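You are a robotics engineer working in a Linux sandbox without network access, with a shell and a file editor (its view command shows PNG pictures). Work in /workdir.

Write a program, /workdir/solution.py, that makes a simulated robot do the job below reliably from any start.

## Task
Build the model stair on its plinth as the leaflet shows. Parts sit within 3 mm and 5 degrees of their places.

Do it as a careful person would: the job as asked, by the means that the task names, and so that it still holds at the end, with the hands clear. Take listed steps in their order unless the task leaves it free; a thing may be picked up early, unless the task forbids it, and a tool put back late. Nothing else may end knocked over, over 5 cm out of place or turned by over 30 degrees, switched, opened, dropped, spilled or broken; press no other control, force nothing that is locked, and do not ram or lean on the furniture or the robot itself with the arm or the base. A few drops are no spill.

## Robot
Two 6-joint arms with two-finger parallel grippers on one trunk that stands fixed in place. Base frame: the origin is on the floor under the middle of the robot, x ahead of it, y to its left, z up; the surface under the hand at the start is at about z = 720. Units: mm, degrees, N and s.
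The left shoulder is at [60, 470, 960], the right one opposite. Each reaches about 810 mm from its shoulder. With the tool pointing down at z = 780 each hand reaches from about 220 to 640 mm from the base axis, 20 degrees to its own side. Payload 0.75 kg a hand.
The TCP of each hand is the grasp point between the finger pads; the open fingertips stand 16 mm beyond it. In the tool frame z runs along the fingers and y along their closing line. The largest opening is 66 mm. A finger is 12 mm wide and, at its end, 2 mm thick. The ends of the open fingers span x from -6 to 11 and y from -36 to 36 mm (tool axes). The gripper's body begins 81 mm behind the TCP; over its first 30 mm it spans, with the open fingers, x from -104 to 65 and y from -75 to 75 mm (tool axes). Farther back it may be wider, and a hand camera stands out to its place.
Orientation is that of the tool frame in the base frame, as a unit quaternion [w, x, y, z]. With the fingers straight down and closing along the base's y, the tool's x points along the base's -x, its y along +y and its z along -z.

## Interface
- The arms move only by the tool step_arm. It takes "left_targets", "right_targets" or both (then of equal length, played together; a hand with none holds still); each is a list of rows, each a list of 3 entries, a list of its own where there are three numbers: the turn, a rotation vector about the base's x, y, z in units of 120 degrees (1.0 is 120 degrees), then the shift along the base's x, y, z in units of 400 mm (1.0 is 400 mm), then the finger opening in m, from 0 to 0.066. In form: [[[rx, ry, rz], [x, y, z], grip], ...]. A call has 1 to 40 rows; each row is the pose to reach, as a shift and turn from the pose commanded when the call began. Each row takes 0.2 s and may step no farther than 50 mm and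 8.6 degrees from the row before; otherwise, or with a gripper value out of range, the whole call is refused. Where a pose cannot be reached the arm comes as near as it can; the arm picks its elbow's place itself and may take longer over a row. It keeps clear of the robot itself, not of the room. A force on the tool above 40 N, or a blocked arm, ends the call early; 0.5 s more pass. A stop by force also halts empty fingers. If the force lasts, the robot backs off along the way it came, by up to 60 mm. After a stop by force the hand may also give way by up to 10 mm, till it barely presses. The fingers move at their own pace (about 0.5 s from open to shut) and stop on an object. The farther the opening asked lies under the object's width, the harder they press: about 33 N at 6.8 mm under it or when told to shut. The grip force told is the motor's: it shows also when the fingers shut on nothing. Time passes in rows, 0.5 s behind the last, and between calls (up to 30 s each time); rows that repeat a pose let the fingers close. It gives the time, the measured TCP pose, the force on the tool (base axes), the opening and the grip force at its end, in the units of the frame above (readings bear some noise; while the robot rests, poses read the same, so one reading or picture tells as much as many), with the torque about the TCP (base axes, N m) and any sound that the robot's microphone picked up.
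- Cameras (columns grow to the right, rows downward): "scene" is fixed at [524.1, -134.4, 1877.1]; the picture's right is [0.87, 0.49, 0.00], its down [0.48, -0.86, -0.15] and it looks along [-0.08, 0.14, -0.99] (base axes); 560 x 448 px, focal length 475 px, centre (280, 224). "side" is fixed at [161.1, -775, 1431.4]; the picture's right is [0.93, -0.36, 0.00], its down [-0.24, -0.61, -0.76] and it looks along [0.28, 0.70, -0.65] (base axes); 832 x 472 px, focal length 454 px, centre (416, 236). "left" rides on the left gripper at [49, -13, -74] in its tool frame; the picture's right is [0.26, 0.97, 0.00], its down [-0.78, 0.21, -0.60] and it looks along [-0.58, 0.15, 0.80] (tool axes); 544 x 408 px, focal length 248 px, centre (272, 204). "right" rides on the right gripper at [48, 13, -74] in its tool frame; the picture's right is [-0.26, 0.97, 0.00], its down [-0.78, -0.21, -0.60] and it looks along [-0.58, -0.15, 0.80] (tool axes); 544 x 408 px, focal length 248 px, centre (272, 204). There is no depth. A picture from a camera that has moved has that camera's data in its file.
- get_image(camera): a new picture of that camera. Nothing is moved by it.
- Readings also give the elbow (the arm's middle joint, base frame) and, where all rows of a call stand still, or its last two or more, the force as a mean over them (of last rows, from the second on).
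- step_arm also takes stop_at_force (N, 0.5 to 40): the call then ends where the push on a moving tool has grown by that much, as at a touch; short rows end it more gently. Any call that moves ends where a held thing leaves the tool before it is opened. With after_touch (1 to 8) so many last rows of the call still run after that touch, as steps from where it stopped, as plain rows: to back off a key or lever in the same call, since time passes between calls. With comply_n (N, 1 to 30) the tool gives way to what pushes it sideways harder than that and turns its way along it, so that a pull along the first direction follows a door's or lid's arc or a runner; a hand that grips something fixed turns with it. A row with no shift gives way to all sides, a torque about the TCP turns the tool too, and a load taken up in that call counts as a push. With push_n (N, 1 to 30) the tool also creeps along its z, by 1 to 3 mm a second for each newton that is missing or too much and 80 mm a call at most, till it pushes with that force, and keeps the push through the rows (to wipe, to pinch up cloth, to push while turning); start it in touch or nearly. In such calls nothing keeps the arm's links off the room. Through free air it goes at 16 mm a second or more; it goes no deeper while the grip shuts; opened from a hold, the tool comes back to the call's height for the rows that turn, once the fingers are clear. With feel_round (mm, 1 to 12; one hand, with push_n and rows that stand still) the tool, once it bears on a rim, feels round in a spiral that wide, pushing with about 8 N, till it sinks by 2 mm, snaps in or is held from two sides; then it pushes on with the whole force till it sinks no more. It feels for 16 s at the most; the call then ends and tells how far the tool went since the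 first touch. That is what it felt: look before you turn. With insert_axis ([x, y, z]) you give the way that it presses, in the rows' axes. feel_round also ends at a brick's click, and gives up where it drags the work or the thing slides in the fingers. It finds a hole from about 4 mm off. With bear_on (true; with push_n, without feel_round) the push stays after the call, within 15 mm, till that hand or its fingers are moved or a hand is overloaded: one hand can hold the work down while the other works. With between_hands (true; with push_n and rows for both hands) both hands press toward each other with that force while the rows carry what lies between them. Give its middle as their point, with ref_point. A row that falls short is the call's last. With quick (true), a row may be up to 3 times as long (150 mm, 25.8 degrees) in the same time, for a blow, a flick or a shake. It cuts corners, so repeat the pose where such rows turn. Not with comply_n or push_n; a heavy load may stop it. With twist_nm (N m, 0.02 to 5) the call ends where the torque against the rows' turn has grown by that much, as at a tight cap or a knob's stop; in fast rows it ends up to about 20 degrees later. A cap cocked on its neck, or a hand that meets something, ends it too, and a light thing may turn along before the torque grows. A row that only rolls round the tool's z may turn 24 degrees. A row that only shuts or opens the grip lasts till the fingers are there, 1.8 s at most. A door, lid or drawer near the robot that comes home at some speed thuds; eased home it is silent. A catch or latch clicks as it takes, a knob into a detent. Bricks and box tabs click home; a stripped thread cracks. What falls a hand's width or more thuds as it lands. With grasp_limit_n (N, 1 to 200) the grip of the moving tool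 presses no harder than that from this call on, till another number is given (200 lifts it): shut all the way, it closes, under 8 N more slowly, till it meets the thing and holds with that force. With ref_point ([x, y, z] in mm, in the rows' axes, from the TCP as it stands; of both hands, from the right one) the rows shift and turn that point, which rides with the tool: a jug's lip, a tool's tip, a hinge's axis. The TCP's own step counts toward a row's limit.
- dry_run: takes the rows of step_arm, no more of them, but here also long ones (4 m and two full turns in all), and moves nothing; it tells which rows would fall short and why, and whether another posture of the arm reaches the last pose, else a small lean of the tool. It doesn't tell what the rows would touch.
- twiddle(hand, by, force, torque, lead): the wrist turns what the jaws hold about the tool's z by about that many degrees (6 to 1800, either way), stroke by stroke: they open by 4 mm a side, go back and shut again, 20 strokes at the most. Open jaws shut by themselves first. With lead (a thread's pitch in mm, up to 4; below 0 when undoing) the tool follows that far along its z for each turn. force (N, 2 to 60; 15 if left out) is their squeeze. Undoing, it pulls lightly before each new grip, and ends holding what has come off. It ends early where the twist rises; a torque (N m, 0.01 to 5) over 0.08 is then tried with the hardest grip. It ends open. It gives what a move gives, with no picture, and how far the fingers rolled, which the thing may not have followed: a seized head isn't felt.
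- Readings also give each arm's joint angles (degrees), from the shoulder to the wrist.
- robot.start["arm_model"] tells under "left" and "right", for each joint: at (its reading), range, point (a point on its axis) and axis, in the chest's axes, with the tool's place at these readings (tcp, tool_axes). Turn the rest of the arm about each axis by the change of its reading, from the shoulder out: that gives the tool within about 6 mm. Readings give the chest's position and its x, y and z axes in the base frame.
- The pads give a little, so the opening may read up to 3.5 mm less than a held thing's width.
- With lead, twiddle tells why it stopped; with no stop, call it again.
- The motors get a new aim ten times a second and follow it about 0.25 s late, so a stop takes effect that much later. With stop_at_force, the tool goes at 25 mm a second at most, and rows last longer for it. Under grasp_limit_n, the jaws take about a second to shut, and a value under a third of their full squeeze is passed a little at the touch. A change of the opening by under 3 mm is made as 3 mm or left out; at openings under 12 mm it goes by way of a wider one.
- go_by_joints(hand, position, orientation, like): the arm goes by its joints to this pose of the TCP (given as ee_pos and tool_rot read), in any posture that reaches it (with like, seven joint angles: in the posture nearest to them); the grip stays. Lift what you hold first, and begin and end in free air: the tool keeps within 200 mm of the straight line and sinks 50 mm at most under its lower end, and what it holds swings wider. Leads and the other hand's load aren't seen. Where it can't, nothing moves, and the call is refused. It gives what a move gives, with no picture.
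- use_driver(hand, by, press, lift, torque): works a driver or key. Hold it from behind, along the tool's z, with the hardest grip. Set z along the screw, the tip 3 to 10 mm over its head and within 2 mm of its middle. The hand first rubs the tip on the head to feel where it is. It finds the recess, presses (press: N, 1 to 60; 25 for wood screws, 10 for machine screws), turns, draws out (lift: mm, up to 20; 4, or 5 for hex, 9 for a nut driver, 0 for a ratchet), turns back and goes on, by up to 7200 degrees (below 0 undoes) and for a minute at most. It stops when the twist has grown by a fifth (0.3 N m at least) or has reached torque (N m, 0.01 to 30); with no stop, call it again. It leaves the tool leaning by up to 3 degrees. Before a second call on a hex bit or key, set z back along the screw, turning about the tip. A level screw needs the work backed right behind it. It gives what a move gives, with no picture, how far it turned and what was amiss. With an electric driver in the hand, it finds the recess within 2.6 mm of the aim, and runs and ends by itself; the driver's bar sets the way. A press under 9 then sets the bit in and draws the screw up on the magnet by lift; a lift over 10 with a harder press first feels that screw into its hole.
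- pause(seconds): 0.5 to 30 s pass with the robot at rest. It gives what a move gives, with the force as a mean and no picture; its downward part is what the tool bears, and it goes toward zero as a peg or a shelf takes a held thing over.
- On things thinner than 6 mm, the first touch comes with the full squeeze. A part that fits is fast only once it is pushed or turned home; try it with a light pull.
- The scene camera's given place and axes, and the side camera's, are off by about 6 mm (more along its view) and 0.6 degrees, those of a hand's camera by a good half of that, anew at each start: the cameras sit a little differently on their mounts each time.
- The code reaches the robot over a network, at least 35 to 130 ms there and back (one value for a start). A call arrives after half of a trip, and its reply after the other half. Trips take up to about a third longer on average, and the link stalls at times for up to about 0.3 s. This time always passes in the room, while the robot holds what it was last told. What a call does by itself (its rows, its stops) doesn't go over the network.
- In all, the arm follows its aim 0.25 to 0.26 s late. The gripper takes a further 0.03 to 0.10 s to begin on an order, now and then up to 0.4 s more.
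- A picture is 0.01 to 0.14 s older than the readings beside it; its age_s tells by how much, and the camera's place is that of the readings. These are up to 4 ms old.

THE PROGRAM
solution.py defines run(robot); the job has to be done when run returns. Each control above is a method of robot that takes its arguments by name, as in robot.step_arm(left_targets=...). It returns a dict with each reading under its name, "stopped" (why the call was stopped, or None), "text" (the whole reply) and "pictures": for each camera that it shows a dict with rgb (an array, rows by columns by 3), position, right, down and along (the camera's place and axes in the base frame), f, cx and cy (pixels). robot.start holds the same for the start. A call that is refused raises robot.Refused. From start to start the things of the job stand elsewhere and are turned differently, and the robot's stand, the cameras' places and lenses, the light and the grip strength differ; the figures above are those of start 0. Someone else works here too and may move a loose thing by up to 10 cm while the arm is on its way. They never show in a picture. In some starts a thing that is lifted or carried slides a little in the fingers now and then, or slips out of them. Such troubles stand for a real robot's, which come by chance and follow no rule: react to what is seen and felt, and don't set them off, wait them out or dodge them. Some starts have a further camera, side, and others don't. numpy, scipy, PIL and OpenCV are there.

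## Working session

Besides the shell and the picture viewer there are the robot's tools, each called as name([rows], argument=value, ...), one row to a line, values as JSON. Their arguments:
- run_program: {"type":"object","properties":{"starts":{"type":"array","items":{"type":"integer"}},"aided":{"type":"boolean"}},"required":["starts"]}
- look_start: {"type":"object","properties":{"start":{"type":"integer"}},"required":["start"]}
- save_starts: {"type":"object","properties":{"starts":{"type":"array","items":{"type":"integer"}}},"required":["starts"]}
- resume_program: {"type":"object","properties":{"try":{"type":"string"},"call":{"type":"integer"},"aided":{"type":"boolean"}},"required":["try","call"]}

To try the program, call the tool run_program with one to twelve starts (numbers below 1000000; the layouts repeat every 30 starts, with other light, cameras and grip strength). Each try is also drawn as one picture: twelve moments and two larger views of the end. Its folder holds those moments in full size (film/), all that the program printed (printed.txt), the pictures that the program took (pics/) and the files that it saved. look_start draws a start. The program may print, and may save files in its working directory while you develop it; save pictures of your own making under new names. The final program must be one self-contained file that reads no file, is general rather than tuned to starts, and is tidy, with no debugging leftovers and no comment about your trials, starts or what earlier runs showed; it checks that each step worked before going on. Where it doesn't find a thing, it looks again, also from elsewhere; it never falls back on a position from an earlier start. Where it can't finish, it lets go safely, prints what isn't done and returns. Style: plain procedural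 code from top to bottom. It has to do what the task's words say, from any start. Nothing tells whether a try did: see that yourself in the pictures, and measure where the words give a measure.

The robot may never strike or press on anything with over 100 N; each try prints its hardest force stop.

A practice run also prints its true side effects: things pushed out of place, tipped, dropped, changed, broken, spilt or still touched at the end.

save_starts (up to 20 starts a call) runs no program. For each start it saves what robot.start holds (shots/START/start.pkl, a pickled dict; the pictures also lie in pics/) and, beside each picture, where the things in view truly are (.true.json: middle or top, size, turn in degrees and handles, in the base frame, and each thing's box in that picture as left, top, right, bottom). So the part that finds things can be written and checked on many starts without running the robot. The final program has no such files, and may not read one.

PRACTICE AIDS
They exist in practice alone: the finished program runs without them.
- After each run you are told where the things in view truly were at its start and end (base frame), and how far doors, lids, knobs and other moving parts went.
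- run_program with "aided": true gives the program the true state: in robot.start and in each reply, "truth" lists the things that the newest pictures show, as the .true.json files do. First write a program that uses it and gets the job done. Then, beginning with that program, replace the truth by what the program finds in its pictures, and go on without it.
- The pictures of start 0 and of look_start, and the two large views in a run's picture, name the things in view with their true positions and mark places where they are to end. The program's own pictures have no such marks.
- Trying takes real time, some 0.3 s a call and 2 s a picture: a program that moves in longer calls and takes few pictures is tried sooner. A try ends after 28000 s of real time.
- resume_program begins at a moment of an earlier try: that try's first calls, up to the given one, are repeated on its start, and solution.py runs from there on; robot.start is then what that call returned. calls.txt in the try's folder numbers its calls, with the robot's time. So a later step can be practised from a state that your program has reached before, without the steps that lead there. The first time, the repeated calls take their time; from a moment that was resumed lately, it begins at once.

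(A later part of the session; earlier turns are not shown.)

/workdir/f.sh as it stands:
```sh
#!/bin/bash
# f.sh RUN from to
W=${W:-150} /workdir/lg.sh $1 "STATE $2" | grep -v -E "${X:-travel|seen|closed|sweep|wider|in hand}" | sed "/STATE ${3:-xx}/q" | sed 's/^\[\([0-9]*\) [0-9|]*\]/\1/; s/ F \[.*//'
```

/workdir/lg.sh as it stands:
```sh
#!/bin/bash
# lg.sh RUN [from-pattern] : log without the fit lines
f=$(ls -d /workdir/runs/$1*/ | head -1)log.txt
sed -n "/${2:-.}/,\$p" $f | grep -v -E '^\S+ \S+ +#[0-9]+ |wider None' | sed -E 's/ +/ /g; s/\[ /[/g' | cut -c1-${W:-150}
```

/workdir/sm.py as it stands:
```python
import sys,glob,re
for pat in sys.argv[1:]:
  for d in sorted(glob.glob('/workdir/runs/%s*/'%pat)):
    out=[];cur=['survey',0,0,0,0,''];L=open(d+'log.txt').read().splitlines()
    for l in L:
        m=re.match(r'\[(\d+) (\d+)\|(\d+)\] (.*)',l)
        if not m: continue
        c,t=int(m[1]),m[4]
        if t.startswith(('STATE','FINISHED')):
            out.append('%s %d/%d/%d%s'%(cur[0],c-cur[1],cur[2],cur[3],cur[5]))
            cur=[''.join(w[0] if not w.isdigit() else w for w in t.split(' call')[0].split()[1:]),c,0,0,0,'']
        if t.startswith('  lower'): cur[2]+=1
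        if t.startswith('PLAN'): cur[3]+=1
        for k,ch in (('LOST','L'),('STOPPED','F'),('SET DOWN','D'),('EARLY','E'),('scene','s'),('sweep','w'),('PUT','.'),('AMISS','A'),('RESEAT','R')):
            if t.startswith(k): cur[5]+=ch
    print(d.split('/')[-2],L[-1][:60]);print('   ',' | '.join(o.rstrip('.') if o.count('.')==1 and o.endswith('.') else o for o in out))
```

run_program(starts=[100,130,90,91,92,94])

```text
start 100: the program ran to its end; ended at 2420 s after 1119 calls; force stops 0; side effects: none; picture: runs/045_start100/film.png
truly, at the start (base frame, mm): plain string middle [565.0, -360.0, 790.0], turned -90.0 degrees; bored string middle [625.0, -360.0, 790.0], turned -90.0 degrees; riser middle [565.0, 272.0, 739.0], turned -90.0 degrees; tread middle [388.0, 333.0, 732.0], turned -90.0 degrees; spindle middle [455.0, -285.0, 786.0], turned -90.0 degrees; riser middle [565.0, 234.0, 739.0], turned -90.0 degrees; tread middle [404.0, 259.0, 732.0], turned -95.0 degrees; spindle middle [455.0, -325.0, 786.0], turned -90.0 degrees; riser middle [565.0, 196.0, 739.0], turned -90.0 degrees; tread middle [395.0, 180.0, 732.0], turned -87.0 degrees; spindle middle [455.0, -365.0, 786.0], turned -90.0 degrees; riser middle [565.0, 158.0, 739.0], turned -90.0 degrees; tread middle [393.0, 95.0, 732.0], turned -90.0 degrees; spindle middle [455.0, -405.0, 786.0], turned -90.0 degrees; handrail middle [512.0, -361.0, 728.0], turned 88.0 degrees; short newel post middle [407.0, -480.0, 804.0], turned -90.0 degrees
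truly, at the end (base frame, mm): plain string middle [523.0, -51.0, 797.0], turned -90.0 degrees; bored string middle [607.0, -51.0, 796.0], turned -90.0 degrees; riser middle [565.0, -101.0, 839.0], turned 90.0 degrees; tread middle [565.0, -115.0, 858.0], turned -89.0 degrees; spindle middle [607.0, 17.0, 814.0], turned -10.0 degrees; riser middle [565.0, -57.0, 809.0], turned 90.0 degrees; tread middle [565.0, -26.0, 798.0], turned -90.0 degrees; spindle middle [607.0, -27.0, 844.0], turned -71.0 degrees; riser middle [565.0, -13.0, 779.0], turned -90.0 degrees; tread middle [565.0, -71.0, 828.0], turned -90.0 degrees; spindle middle [607.0, -71.0, 874.0], turned 11.0 degrees; riser middle [565.0, 31.0, 749.0], turned -90.0 degrees; tread middle [565.0, 17.0, 768.0], turned -90.0 degrees; spindle middle [607.0, -115.0, 904.0], turned -10.0 degrees; handrail middle [607.0, -49.0, 923.0], turned -90.0 degrees; short newel post middle [607.0, 58.0, 804.0], turned -90.0 degrees
The stair is built.

start 130: the program ran to its end; ended at 2169 s after 1040 calls; force stops 0; side effects: none; picture: runs/045_start130/film.png
truly, at the start (base frame, mm): plain string middle [565.0, -360.0, 790.0], turned -90.0 degrees; bored string middle [625.0, -360.0, 790.0], turned -90.0 degrees; riser middle [565.0, 272.0, 739.0], turned -90.0 degrees; tread middle [388.0, 333.0, 732.0], turned -90.0 degrees; spindle middle [455.0, -285.0, 786.0], turned -90.0 degrees; riser middle [565.0, 234.0, 739.0], turned -90.0 degrees; tread middle [404.0, 259.0, 732.0], turned -95.0 degrees; spindle middle [455.0, -325.0, 786.0], turned -90.0 degrees; riser middle [565.0, 196.0, 739.0], turned -90.0 degrees; tread middle [395.0, 180.0, 732.0], turned -87.0 degrees; spindle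 middle [455.0, -365.0, 786.0], turned -90.0 degrees; riser middle [565.0, 158.0, 739.0], turned -90.0 degrees; tread middle [393.0, 95.0, 732.0], turned -90.0 degrees; spindle middle [455.0, -405.0, 786.0], turned -90.0 degrees; handrail middle [512.0, -361.0, 728.0], turned 88.0 degrees; short newel post middle [407.0, -480.0, 804.0], turned -90.0 degrees
truly, at the end (base frame, mm): plain string middle [523.0, -51.0, 797.0], turned -90.0 degrees; bored string middle [607.0, -51.0, 796.0], turned -90.0 degrees; riser middle [565.0, -101.0, 839.0], turned 90.0 degrees; tread middle [565.0, -115.0, 858.0], turned -90.0 degrees; spindle middle [607.0, 17.0, 814.0], turned 10.0 degrees; riser middle [565.0, -57.0, 809.0], turned 90.0 degrees; tread middle [565.0, -71.0, 828.0], turned -90.0 degrees; spindle middle [607.0, -27.0, 844.0], turned -70.0 degrees; riser middle [565.0, -13.0, 779.0], turned -90.0 degrees; tread middle [565.0, 17.0, 768.0], turned -90.0 degrees; spindle middle [607.0, -71.0, 874.0], turned 9.0 degrees; riser middle [565.0, 31.0, 749.0], turned -90.0 degrees; tread middle [565.0, -26.0, 798.0], turned -90.0 degrees; spindle middle [607.0, -115.0, 904.0], turned -10.0 degrees; handrail middle [607.0, -49.0, 923.0], turned -90.0 degrees; short newel post middle [607.0, 58.0, 804.0], turned 90.0 degrees
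The stair is built.

start 90: the program ran to its end; ended at 1988 s after 1057 calls; force stops 0; side effects: none; picture: runs/045_start90/film.png
truly, at the start (base frame, mm): plain string middle [515.0, -260.0, 790.0], turned -90.0 degrees; bored string middle [575.0, -260.0, 790.0], turned -90.0 degrees; riser middle [515.0, 372.0, 739.0], turned -90.0 degrees; tread middle [340.0, 444.0, 732.0], turned -86.0 degrees; spindle middle [405.0, -185.0, 786.0], turned -90.0 degrees; riser middle [515.0, 334.0, 739.0], turned -90.0 degrees; tread middle [345.0, 366.0, 732.0], turned -84.0 degrees; spindle middle [405.0, -225.0, 786.0], turned -90.0 degrees; riser middle [515.0, 296.0, 739.0], turned -90.0 degrees; tread middle [350.0, 278.0, 732.0], turned -103.0 degrees; spindle middle [405.0, -265.0, 786.0], turned -90.0 degrees; riser middle [515.0, 258.0, 739.0], turned -90.0 degrees; tread middle [352.0, 190.0, 732.0], turned -90.0 degrees; spindle middle [405.0, -305.0, 786.0], turned -90.0 degrees; handrail middle [357.0, -18.0, 728.0], turned -74.0 degrees; short newel post middle [357.0, -380.0, 804.0], turned -90.0 degrees
truly, at the end (base frame, mm): plain string middle [473.0, 49.0, 796.0], turned -90.0 degrees; bored string middle [557.0, 49.0, 796.0], turned -90.0 degrees; riser middle [515.0, -2.0, 839.0], turned -90.0 degrees; tread middle [515.0, -15.0, 858.0], turned -90.0 degrees; spindle middle [557.0, 117.0, 814.0], turned -11.0 degrees; riser middle [515.0, 42.0, 809.0], turned -90.0 degrees; tread middle [515.0, 117.0, 768.0], turned -90.0 degrees; spindle middle [557.0, 73.0, 844.0], turned 30.0 degrees; riser middle [515.0, 87.0, 779.0], turned -90.0 degrees; tread middle [515.0, 73.0, 798.0], turned -90.0 degrees; spindle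 middle [557.0, 30.0, 874.0], turned 10.0 degrees; riser middle [515.0, 131.0, 749.0], turned -90.0 degrees; tread middle [515.0, 29.0, 828.0], turned -90.0 degrees; spindle middle [557.0, -15.0, 904.0], turned -149.0 degrees; handrail middle [557.0, 51.0, 923.0], turned -90.0 degrees; short newel post middle [557.0, 158.0, 804.0], turned -90.0 degrees
The stair is built.

start 91: the program ran to its end; ended at 1590 s after 824 calls; force stops 0; side effects: none; picture: runs/045_start91/film.png
truly, at the start (base frame, mm): plain string middle [515.0, -260.0, 790.0], turned -90.0 degrees; bored string middle [575.0, -260.0, 790.0], turned -90.0 degrees; riser middle [515.0, 372.0, 739.0], turned -90.0 degrees; tread middle [352.0, 443.0, 732.0], turned -90.0 degrees; spindle middle [405.0, -185.0, 786.0], turned -90.0 degrees; riser middle [515.0, 334.0, 739.0], turned -90.0 degrees; tread middle [347.0, 353.0, 732.0], turned -83.0 degrees; spindle middle [405.0, -225.0, 786.0], turned -90.0 degrees; riser middle [515.0, 296.0, 739.0], turned -90.0 degrees; tread middle [356.0, 273.0, 732.0], turned -88.0 degrees; spindle middle [405.0, -265.0, 786.0], turned -90.0 degrees; riser middle [515.0, 258.0, 739.0], turned -90.0 degrees; tread middle [352.0, 191.0, 732.0], turned -90.0 degrees; spindle middle [405.0, -305.0, 786.0], turned -90.0 degrees; handrail middle [408.0, 10.0, 728.0], turned -93.0 degrees; short newel post middle [357.0, -380.0, 804.0], turned -90.0 degrees
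truly, at the end (base frame, mm): plain string middle [473.0, 49.0, 796.0], turned -90.0 degrees; bored string middle [557.0, 49.0, 796.0], turned -90.0 degrees; riser middle [515.0, -1.0, 839.0], turned -90.0 degrees; tread middle [515.0, -15.0, 858.0], turned -90.0 degrees; spindle middle [557.0, 117.0, 814.0], turned -31.0 degrees; riser middle [515.0, 43.0, 809.0], turned 90.0 degrees; tread middle [515.0, 29.0, 828.0], turned -90.0 degrees; spindle middle [557.0, 74.0, 844.0], turned -11.0 degrees; riser middle [515.0, 87.0, 779.0], turned -90.0 degrees; tread middle [515.0, 73.0, 798.0], turned -90.0 degrees; spindle middle [557.0, 30.0, 874.0], turned 10.0 degrees; riser middle [515.0, 131.0, 749.0], turned -90.0 degrees; tread middle [515.0, 117.0, 768.0], turned -90.0 degrees; spindle middle [557.0, -14.0, 904.0], turned 170.0 degrees; handrail middle [557.0, 51.0, 923.0], turned -90.0 degrees; short newel post middle [557.0, 158.0, 804.0], turned -90.0 degrees
The stair is built.

start 92: the program ran to its end; ended at 2083 s after 1051 calls; force stops 0; side effects: none; picture: runs/045_start92/film.png
truly, at the start (base frame, mm): plain string middle [465.0, -360.0, 790.0], turned -90.0 degrees; bored string middle [525.0, -360.0, 790.0], turned -90.0 degrees; riser middle [465.0, 272.0, 739.0], turned -90.0 degrees; tread middle [316.0, 328.0, 732.0], turned -90.0 degrees; spindle middle [355.0, -285.0, 786.0], turned -90.0 degrees; riser middle [465.0, 234.0, 739.0], turned -90.0 degrees; tread middle [311.0, 250.0, 732.0], turned -92.0 degrees; spindle middle [355.0, -325.0, 786.0], turned -90.0 degrees; riser middle [465.0, 196.0, 739.0], turned -90.0 degrees; tread middle [302.0, 175.0, 732.0], turned -90.0 degrees; spindle middle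 [355.0, -365.0, 786.0], turned -90.0 degrees; riser middle [465.0, 158.0, 739.0], turned -90.0 degrees; tread middle [302.0, 96.0, 732.0], turned -85.0 degrees; spindle middle [355.0, -405.0, 786.0], turned -90.0 degrees; handrail middle [353.0, -115.0, 728.0], turned -95.0 degrees; short newel post middle [307.0, -480.0, 804.0], turned -90.0 degrees
truly, at the end (base frame, mm): plain string middle [423.0, -51.0, 797.0], turned -90.0 degrees; bored string middle [507.0, -51.0, 796.0], turned -90.0 degrees; riser middle [465.0, -100.0, 839.0], turned 90.0 degrees; tread middle [465.0, 18.0, 768.0], turned -90.0 degrees; spindle middle [507.0, 18.0, 814.0], turned -11.0 degrees; riser middle [465.0, -57.0, 809.0], turned -90.0 degrees; tread middle [465.0, -26.0, 798.0], turned -90.0 degrees; spindle middle [507.0, -26.0, 844.0], turned 70.0 degrees; riser middle [465.0, -13.0, 779.0], turned -90.0 degrees; tread middle [465.0, -114.0, 858.0], turned -91.0 degrees; spindle middle [507.0, -70.0, 874.0], turned 12.0 degrees; riser middle [465.0, 32.0, 749.0], turned -90.0 degrees; tread middle [465.0, -70.0, 828.0], turned -90.0 degrees; spindle middle [507.0, -114.0, 904.0], turned 174.0 degrees; handrail middle [507.0, -49.0, 923.0], turned -90.0 degrees; short newel post middle [507.0, 58.0, 804.0], turned -91.0 degrees
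The stair is built.

start 94: the program ran to its end; ended at 1744 s after 909 calls; force stops 0; side effects: none; picture: runs/045_start94/film.png
truly, at the start (base frame, mm): plain string middle [565.0, -360.0, 790.0], turned -90.0 degrees; bored string middle [625.0, -360.0, 790.0], turned -90.0 degrees; riser middle [565.0, 272.0, 739.0], turned -90.0 degrees; tread middle [402.0, 342.0, 732.0], turned -90.0 degrees; spindle middle [455.0, -285.0, 786.0], turned -90.0 degrees; riser middle [565.0, 234.0, 739.0], turned -90.0 degrees; tread middle [409.0, 267.0, 732.0], turned -95.0 degrees; spindle middle [455.0, -325.0, 786.0], turned -90.0 degrees; riser middle [565.0, 196.0, 739.0], turned -90.0 degrees; tread middle [407.0, 184.0, 732.0], turned -92.0 degrees; spindle middle [455.0, -365.0, 786.0], turned -90.0 degrees; riser middle [565.0, 158.0, 739.0], turned -90.0 degrees; tread middle [413.0, 92.0, 732.0], turned -84.0 degrees; spindle middle [455.0, -405.0, 786.0], turned -90.0 degrees; handrail middle [440.0, -116.0, 728.0], turned -90.0 degrees; short newel post middle [407.0, -480.0, 804.0], turned -90.0 degrees
truly, at the end (base frame, mm): plain string middle [524.0, -51.0, 797.0], turned -90.0 degrees; bored string middle [607.0, -51.0, 796.0], turned -90.0 degrees; riser middle [565.0, -101.0, 839.0], turned 90.0 degrees; tread middle [565.0, -70.0, 828.0], turned -90.0 degrees; spindle middle [607.0, 18.0, 814.0], turned -40.0 degrees; riser middle [565.0, -57.0, 809.0], turned 90.0 degrees; tread middle [565.0, -115.0, 858.0], turned -90.0 degrees; spindle middle [607.0, -27.0, 844.0], turned -11.0 degrees; riser middle [565.0, -13.0, 779.0], turned -90.0 degrees; tread middle [565.0, 17.0, 768.0], turned -90.0 degrees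; spindle middle [607.0, -71.0, 874.0], turned 12.0 degrees; riser middle [565.0, 31.0, 749.0], turned -90.0 degrees; tread middle [565.0, -27.0, 798.0], turned -90.0 degrees; spindle middle [607.0, -115.0, 904.0], turned 10.0 degrees; handrail middle [607.0, -50.0, 923.0], turned -90.0 degrees; short newel post middle [607.0, 58.0, 804.0], turned 90.0 degrees
The stair is built.
```

```bash
cd /workdir && python3 sm.py 045; for s in 100 130; do grep -E "EARLY|RAKE|SET DOWN|inspect.*cap|afar|STOP|LOST" runs/045_start$s/log.txt | sed 's/array//g; s/  */ /g; s/TRUE.*//' | cut -c1-150; echo; done; grep -h -E "PUT .* (cap|post)" runs/045_*/log.txt runs/041_*/log.txt | grep -E "cap|tall" | cut -c1-100
```

```text
045_start100 [1119 2420|1765] FINISHED []
    survey 33/0/0E | ps 34/2/2 | bs 139/2/2.ELFssEsDED | r1 83/11/2 | r2 43/4/2 | r3 66/5/3 | r4 61/4/3 | t1 36/1/2 | t2 50/6/2 | t3 89/11/3 | t4 63/5/3 | sp 70/5/3 | tp 38/3/2 | s1 41/3/2.A.. | s2 39/3/2 | s3 38/3/2 | s4 47/4/2 | h 68/6/3 | lc 36/1/2.. | uc 45/2/2
045_start130 [1040 2169|1541] FINISHED []
    survey 32/0/0E | ps 46/4/2 | bs 113/3/2.EDED | r1 46/6/2 | r2 50/5/2 | r3 65/5/3 | r4 67/5/3 | t1 35/1/2 | t2 54/8/2 | t3 54/1/3 | t4 80/9/3 | sp 60/3/3 | tp 40/4/2 | s1 38/4/2 | s2 43/4/2 | s3 40/4/2 | s4 36/3/2 | h 69/6/3 | lc 32/1/2 | uc 40/2/2
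045_start90 [1057 1988|1515] FINISHED []
    survey 37/0/0swwE | ps 43/3/2 | bs 72/3/5LFs | r1 43/5/2 | r2 42/4/2 | r3 47/7/2 | r4 53/6/2 | t1 66/1/4 | t2 159/34/2 | t3 50/1/3 | t4 55/2/3 | sp 54/3/3 | tp 38/3/2 | s1 45/4/2 | s2 45/5/2 | s3 35/3/2 | s4 39/3/2 | h 48/6/2 | lc 49/1/3 | uc 37/1/2
045_start91 [824 1590|1219] FINISHED []
    survey 26/0/0 | ps 34/2/2 | bs 48/2/3 | r1 43/5/2 | r2 41/5/2 | r3 38/4/2 | r4 41/4/2 | t1 35/1/2 | t2 32/1/2 | t3 55/3/3 | t4 66/6/3 | sp 52/3/3 | tp 34/2/2 | s1 44/4/2 | s2 37/3/2 | s3 38/4/2 | s4 37/3/2 | h 49/6/2 | lc 37/2/2 | uc 37/1/2
045_start92 [1051 2082|1624] FINISHED []
    survey 24/0/0 | ps 42/3/2 | bs 33/2/2 | r1 56/7/2 | r2 40/4/2 | r3 41/4/2 | r4 65/5/3 | t1 51/2/3 | t2 130/4/8LFsLFswww | t3 97/14/3 | t4 54/3/3 | sp 37/2/2 | tp 37/3/2 | s1 53/6/2 | s2 53/5/2.. | s3 61/7/2... | s4 47/4/2.A..A.. | h 54/8/2 | lc 40/2/2 | uc 36/1/2
045_start94 [909 1744|1279] FINISHED []
    survey 26/0/0 | ps 32/2/2 | bs 30/1/2 | r1 46/5/2 | r2 52/5/2 | r3 65/5/3 | r4 60/4/3 | t1 37/1/2 | t2 41/3/2 | t3 51/2/3 | t4 59/4/3 | sp 60/4/3 | tp 36/3/2 | s1 41/4/2 | s2 45/5/2 | s3 50/7/2 | s4 36/3/2 | h 69/6/3 | lc 37/1/2 | uc 36/1/2
[31 128|87] inspect V1 lower cap [0.55 0.54 0.54 0.54 0.34 0.31] [ -0. -0. 119.] [120. -63. 16.] 
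[31 128|88] EARLY lower cap 0 inf inf left at [-8. 0. 5.] dir [0. 0. 1.] cl [0. 1. 0.]
[105 287|217] inspect V3 lower cap [0.53 0.48 0.41 0.37 0.35 0.33] [ -0. -0. 119.] [121. -60. 15.] 
[105 287|218] EARLY lower cap 0 inf inf left at [-8. 0. 5.] dir [0. 0. 1.] cl [0. 1. 0.]
[107 298|238] RAKE lower cap [ 0. -130. 0.] right LEAN 22 at [ 0. -2. 6.] dir [ 0. 0. -1.] cl [-1. 0. 0.] None
[120 330|251] LOST handrail 0.0 [ -55.06 -312.24 13.08]
[120 330|251] STOPPED right stopped in row 3 (right hand): the held thing left the tool; the commanded pose is now the measured one [-9.2, -1.5, 2.7] 
[123 336|257] afar V5 lower cap [0.41 0.4 0.4 0.4 0.39] [ -0. -0. -158.] [120. -64. 17.] 
[126 347|267] inspect V6 lower cap [0.55 0.53 0.52 0.51 0.5 0.49] [ 0. -0. -152.] [120. -62. 16.] 
[128 358|273] afar V7 lower cap [0.41 0.41 0.41 0.4 0.39] [ -0. 0. -58.] [119. -64. 17.] 
[130 365|279] inspect V8 lower cap [0.51 0.5 0.47 0.36 0.36 0.36] [ 0. -0. -61.] [121. -61. 15.] 
[130 365|279] EARLY lower cap 0 inf inf left at [-8. 0. 5.] dir [0. 0. 1.] cl [0. 1. 0.]
[132 376|295] afar V9 handrail [0.43 0.37 0.36 0.35 0.34 0.32] [-149. 2. 99.] [ -59. -307. 15.] 
[136 405|376] RAKE lower cap [ 0. -130. 0.] right LEAN 22 at [ 0. -2. 6.] dir [ 0. 0. -1.] cl [1. 0. 0.] None
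[148 458|395] SET DOWN handrail (([-214.16, -60.45, 0. ]), ([ 0. , 0. , 11.88]))
[157 492|414] inspect V12 lower cap [0.49 0.49 0.47 0.46 0.45 0.44] [ 0. -0. -59.] [121. -62. 15.] 
[159 503|422] inspect V13 lower cap [0.56 0.45 0.44 0.44 0.43 0.43] [ 0. -0. -61.] [121. -58. 15.] 
[159 503|422] EARLY lower cap 1.5 inf inf left at [-8. 0. 5.] dir [0. 0. 1.] cl [0. 1. 0.]
[164 535|503] RAKE lower cap [ 0. -160. 0.] right at [ 0. -82. 6.] dir [ 0. 0.2 -1. ] cl [1. 0. 0.] 170
[195 720|589] SET DOWN handrail (([-176.96, -75.99, 0. ]), ([ 0. , 0. , -9.14]))
[204 749|609] inspect V16 lower cap [0.57 0.56 0.56 0.55 0.55 0.55] [ 0. 0. 128.] [ 137. -213. 17.] 
[206 758|628] inspect V17 lower cap [0.56 0.56 0.56 0.56 0.55 0.55] [-0. 0. 39.] [ 137. -213. 17.] 
[1042 2239|1656] inspect V24 lower cap [0.49 0.48 0.47 0.47 0.47 0.46] [ 0. -0. 94.] [-162. -256. 16.] 
[1078 2318|1705] inspect V25 upper cap [0.58 0.58 0.58 0.58 0.57 0.57] [-0. 1. 38.] [ 137. -213. 16.] 
[1080 2325|1720] inspect V26 upper cap [0.57 0.57 0.57 0.57 0.57 0.57] [ 0. 0. 128.] [ 137. -213. 17.] 

[30 101|74] inspect V1 lower cap [0.69 0.68 0.66 0.65 0.65 0.64] [ -0. -0. 119.] [120. -64. 17.] 
[30 101|74] EARLY lower cap 0 inf inf left at [-8. 0. 5.] dir [0. 0. 1.] cl [0. 1. 0.]
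[121 279|221] inspect V3 lower cap [0.7 0.69 0.68 0.66 0.66 0.63] [ -0. -0. 119.] [120. -63. 16.] 
[121 279|221] EARLY lower cap 0 inf inf left at [-8. 0. 5.] dir [0. 0. 1.] cl [0. 1. 0.]
[123 289|240] RAKE lower cap [ 0. -130. 0.] right LEAN 22 at [ 0. 11. 6.] dir [ 0. 0. -1.] cl [1. 0. 0.] None
[134 313|253] SET DOWN handrail (([-214.47, -77.68, 0. ]), ([ 0. , 0. , -0.91]))
[144 350|275] inspect V5 lower cap [0.59 0.58 0.57 0.56 0.56 0.5 ] [ -0. -1. 119.] [121. -63. 16.] 
[146 356|282] inspect V6 lower cap [0.69 0.68 0.68 0.65 0.65 0.65] [ -0. -1. 119.] [120. -63. 16.] 
[146 356|282] EARLY lower cap 0 inf inf left at [-8. 0. 5.] dir [0. 0. 1.] cl [0. 1. 0.]
[151 387|354] RAKE lower cap [ 0. -130. 0.] right at [ 0. -69. 6.] dir [ 0. 0.3 -0.9] cl [1. 0. 0.] 146
[180 556|433] SET DOWN handrail (([-183.35, -65.01, 0. ]), ([ 0. , 0. , -14.98]))
[189 587|453] inspect V9 lower cap [0.54 0.53 0.53 0.53 0.52 0.23] [ 0. -0. 86.] [ 140. -202. 17.] 
[191 594|478] inspect V10 lower cap [0.65 0.64 0.64 0.64 0.64 0.64] [-0. 0. 84.] [ 140. -202. 17.] 
[972 2015|1447] inspect V17 lower cap [0.59 0.58 0.58 0.57 0.57 0.56] [-0. -0. 95.] [-163. -255. 17.] 
[1004 2084|1490] inspect V18 upper cap [0.7 0.7 0.69 0.69 0.69 0.69] [-0. 1. 84.] [ 140. -202. 16.] 
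[1006 2092|1505] inspect V19 upper cap [0.7 0.7 0.7 0.7 0.7 0.69] [-0. 1. 84.] [ 140. -202. 16.] 

[803 1774|1334] PUT tall post 0.74 [ 0.21  0.21 -0.36 -0.19 -0.03  0.27]
[1069 2291|1690] PUT lower cap 0.5 [-0.29 -0.11 -0.13  0.05 -0.14  0.4 ]
[1072 2306|1696] PUT lower cap 0.47 [-0.39 -0.63 -0.48  0.01  0.08 -0.02]
[1115 2405|1760] PUT upper cap 0.59 [-0.32 -0.09 -0.68  0.06 -0.09  0.16]
[740 1580|1144] PUT tall post 0.73 [ 0.07  0.22  0.08 -0.1  -0.1  -0.11]
[998 2065|1478] PUT lower cap 0.66 [-0.27 -0.16  0.16  0.03 -0.27  0.07]
[1036 2155|1536] PUT upper cap 0.64 [ 0.28  0.31  0.06  0.06 -0.06  0.12]
[757 1411|1133] PUT tall post 0.73 [ 0.2   0.47 -0.01 -0.02  0.05 -0.55]
[1018 1886|1448] PUT lower cap 0.71 [ 0.47  0.05 -0.42 -0.1  -0.08  0.09]
[1053 1974|1510] PUT upper cap 0.63 [ 0.34 -0.07  0.36  0.11 -0.2   0.01]
[543 1056|851] PUT tall post 0.69 [ 0.01  0.06  0.25 -0.04 -0.05  0.05]
[785 1501|1167] PUT lower cap 0.72 [ 0.02 -0.46  0.31 -0.22 -0.01  0.08]
[820 1575|1213] PUT upper cap 0.62 [-0.46 -0.15  0.31 -0.06  0.06  0.  ]
[705 1404|1166] PUT tall post 0.7 [ 0.57  0.09 -0.88  0.04  0.09  0.63]
[1013 1982|1569] PUT lower cap 0.55 [-0.19 -0.1   0.01 -0.12 -0.04 -0.17]
[1047 2064|1618] PUT upper cap 0.52 [-0.11  0.07  0.26  0.22 -0.08 -0.23]
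[593 1150|857] PUT tall post 0.66 [ 0.14  0.39 -0.34 -0.14 -0.16  0.  ]
[871 1653|1226] PUT lower cap 0.67 [-0.04 -0.16 -0.18  0.    0.06  0.09]
[905 1729|1273] PUT upper cap 0.68 [-0.34  0.2   0.23  0.18 -0.1  -0.02]
[658 1244|872] PUT tall post 0.82 [-0.01  0.35 -0.56  0.12  0.05  0.54]
[892 1682|1173] PUT lower cap 0.62 [-0.48  0.12 -0.42  0.03  0.19  0.06]
[926 1758|1222] PUT upper cap 0.57 [ 0.12 -0.22 -0.06 -0.04 -0.13  0.04]
[662 1252|859] PUT tall post 0.81 [-0.2   0.18 -0.26  0.12  0.11  0.47]
[967 1792|1209] PUT lower cap 0.63 [-0.2   0.33 -0.1   0.15  0.07 -0.15]
[1003 1860|1257] PUT upper cap 0.64 [-0.04 -0.17  0.19  0.13  0.09 -0.08]
[787 1307|950] PUT tall post 0.82 [-0.17  0.18 -0.77 -0.   -0.07  0.07]
[1079 1810|1306] PUT lower cap 0.74 [ 0.05  0.12  0.19 -0.07 -0.16 -0.19]
[1118 1888|1349] PUT upper cap 0.55 [-0.23  0.41 -0.2   0.   -0.02 -0.09]
[564 1070|755] PUT tall post 0.67 [ 0.07  0.02 -0.54  0.01 -0.05  0.14]
[820 1520|1085] PUT lower cap 0.67 [ 0.32  0.22 -0.31  0.05  0.07 -0.15]
[856 1591|1136] PUT upper cap 0.57 [-0.13 -0.22  0.1   0.02 -0.01  0.03]
[710 1275|875] PUT tall post 0.78 [-0.26  0.03 -0.76 -0.03  0.01  0.27]
[1018 1865|1267] PUT lower cap 0.57 [ 0.03 -0.1  -0.41 -0.05  0.14  0.13]
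[1054 1941|1308] PUT upper cap 0.61 [ 0.1  -0.2   0.28 -0.22 -0.08 -0.09]
[633 1129|836] PUT tall post 0.65 [ 0.23  0.28 -0.61  0.1  -0.05  0.02]
[905 1632|1191] PUT lower cap 0.67 [-0.29  0.5  -0.42  0.09 -0.09  0.05]
[945 1707|1240] PUT upper cap 0.57 [-0.11 -0.34  0.04 -0.18 -0.16  0.09]
[687 1319|817] PUT tall post 0.75 [-0.11  0.26 -0.02 -0.07 -0.05 -0.57]
[958 1838|1153] PUT lower cap 0.66 [ 0.1  -0.16 -0.03 -0.06 -0.19  0.11]
[658 1272|781] PUT tall post 0.81 [-0.4   0.36 -0.32  0.03  0.14 -0.07]
[990 1901|1169] PUT lower cap 0.64 [ 0.02  0.16 -0.29  0.05 -0.2  -0.02]
[1032 1992|1217] PUT upper cap 0.67 [ 0.17 -0.1  -0.2   0.06 -0.16  0.05]
```

```bash
cd /workdir && X="travel|wider|posts|seen|closed" ./f.sh 045_start90 "tread 2" "tread 3" | grep -v '#' | cut -c1-130 | head -70; grep -h -A3 AMISS runs/045_*/log.txt | grep -E "AMISS" | cut -c1-100
```

```text
403 STATE tread 2 call 403
407 inspect V11 tread 2 [0.76 0.76 0.76 0.75 0.22 0.22] [-1. 0. -13.] [-165. 229. 12.] TRUE None
407 PLAN tread 2 0 0 15.62 left at [-57. 1. -0.] dir [-0. 0. -1.] cl [0. 1. 0.] -> right at [21. -0. 3.] dir [-0.2 0. 1. ] cl [0. 
417 in hand 0.73 [-1.79 -0.28 -0. -0.01 -0.51 -0.69] 49.3
417 PLAN tread 2 0.12 0 9.94 left at [-59. 1. -0.] dir [-0. -0. -1.] cl [0. 1. -0.]
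421 at 0.74 [-1.03 11.63 37.92 -0.34 0.39 -0.11]
424 at 0.83 [2.3 4.42 20.57 -0.08 0.15 -0.06]
428 lower 0 0 0.81 h 13.57 off [7.7 8.55 13.68 0.48 0.01 0.78]
431 lower 0 0 0.8 h 14.28 off [8.78 8.44 14.02 0.13 -0.39 1.02]
434 lower 0 0 0.8 h 13.22 off [7.22 8.89 13.17 0.32 -0.17 0.94]
437 lower 0 0 0.77 h 10.32 off [7.8 9.92 10.4 0.58 -0.06 1.06]
440 lower 0 0 0.77 h 11.27 off [7.7 9.56 11.27 0.5 -0.15 1.02]
443 lower 0 0 0.77 h 12.55 off [7.22 8.9 12.56 0.49 -0.14 1.02]
446 lower 0 0 0.79 h 9.12 off [8.33 10.67 9.21 0.57 0.05 1.26]
449 lower 0 0 0.78 h 9.31 off [8.14 10.53 9.41 0.46 -0.01 1.17]
452 at 0.82 [-0.67 4.87 22.89 0.25 0.15 -0.09]
455 at 0.82 [-0.09 4.4 22.57 0.14 0.04 -0.09]
459 lower 0 0 0.82 h 10.9 off [2.35 2.31 10.85 0.09 0.1 0.34]
462 lower 0 0 0.82 h 11.03 off [0.49 2.33 10.98 0.21 0.14 0.24]
465 lower 0 0 0.82 h 11.38 off [2.47 2.27 11.41 0.23 0.03 0.4 ]
468 lower 0 0 0.79 h 10.23 off [1.17 2.49 10.18 0.03 0.08 0.24]
471 lower 0 0 0.81 h 10.25 off [0.34 2.56 10.2 0.2 0.13 0.47]
474 lower 0 0 0.82 h 10.96 off [1.7 2.18 10.94 0.33 0.13 0.26]
477 lower 0 0 0.79 h 9.49 off [2.08 2.22 9.48 0.01 -0.01 0.32]
480 lower 0 0 0.82 h 11.2 off [2.27 2.32 11.18 0.17 -0.08 0.47]
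483 at 0.81 [-0.43 4.81 21.36 0.24 0.33 -0.27]
486 at 0.81 [-0.95 5.79 19.68 0.21 0.31 0.05]
490 lower 0 0 0.79 h 11.27 off [1.87 2.64 11.23 0.25 0.13 0.47]
493 lower 0 0 0.82 h 11.18 off [3.08 2.45 11.14 0.04 -0.06 0.53]
496 lower 0 0 0.79 h 10.84 off [2.59 2.48 10.86 0.18 -0.04 0.58]
499 lower 0 0 0.8 h 10.27 off [1. 2.55 10.26 0.11 0.05 0.42]
502 lower 0 0 0.79 h 10.86 off [2.2 2.43 10.79 0.12 -0.13 0.64]
505 lower 0 0 0.82 h 11.04 off [2.4 2.54 11.05 0.29 0.08 0.56]
508 lower 0 0 0.8 h 10.36 off [2.85 2.29 10.17 -0.12 -0.21 0.44]
511 lower 0 0 0.8 h 10.13 off [2.51 2.33 10.08 0.12 -0.1 0.37]
514 at 0.82 [-0.49 4.84 21.71 0.21 0.33 -0.2 ]
517 at 0.82 [0.53 4.97 19.2 0.05 -0.06 0.04]
521 lower 0 0 0.82 h 11.77 off [2.39 2.31 11.78 0.16 -0.02 0.29]
524 lower 0 0 0.78 h 9.6 off [2.02 2.53 9.57 -0.08 0.02 0.19]
527 lower 0 0 0.82 h 11.69 off [2.98 2.5 11.66 0.19 -0.1 0.65]
530 lower 0 0 0.79 h 10.85 off [1.94 2.3 10.79 0. -0.08 0.4 ]
533 lower 0 0 0.83 h 11.84 off [0.92 2.35 11.78 0.2 0.15 0.39]
536 lower 0 0 0.8 h 11.07 off [1.88 2.18 11.1 0.17 -0.01 0.33]
539 lower 0 0 0.81 h 9.04 off [1.07 2.13 9.05 0.29 0.08 0.32]
542 lower 0 0 0.81 h 9.41 off [1.43 2.12 9.42 0.14 0.03 0.4 ]
545 at 0.81 [0.01 3.98 21.87 0.12 0.14 -0.08]
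548 at 0.82 [0.05 3.87 19.66 -0.05 -0.01 -0.16]
552 lower 0 0 0.83 h 12.59 off [2.05 2.28 12.5 -0.04 -0.11 0.43]
555 lower 0 0 0.82 h 12.63 off [0.69 -0.29 12.36 -0.16 -0.31 0.06]
560 PUT tread 2 0.77 [-0.17 0.46 -0.12 -0.07 -0.12 -0.03]
562 STATE tread 3 call 562
[842 1843|1377] AMISS tread 4
[914 1770|1433] AMISS spindle 1
[917 1784|1438] AMISS spindle 2
```

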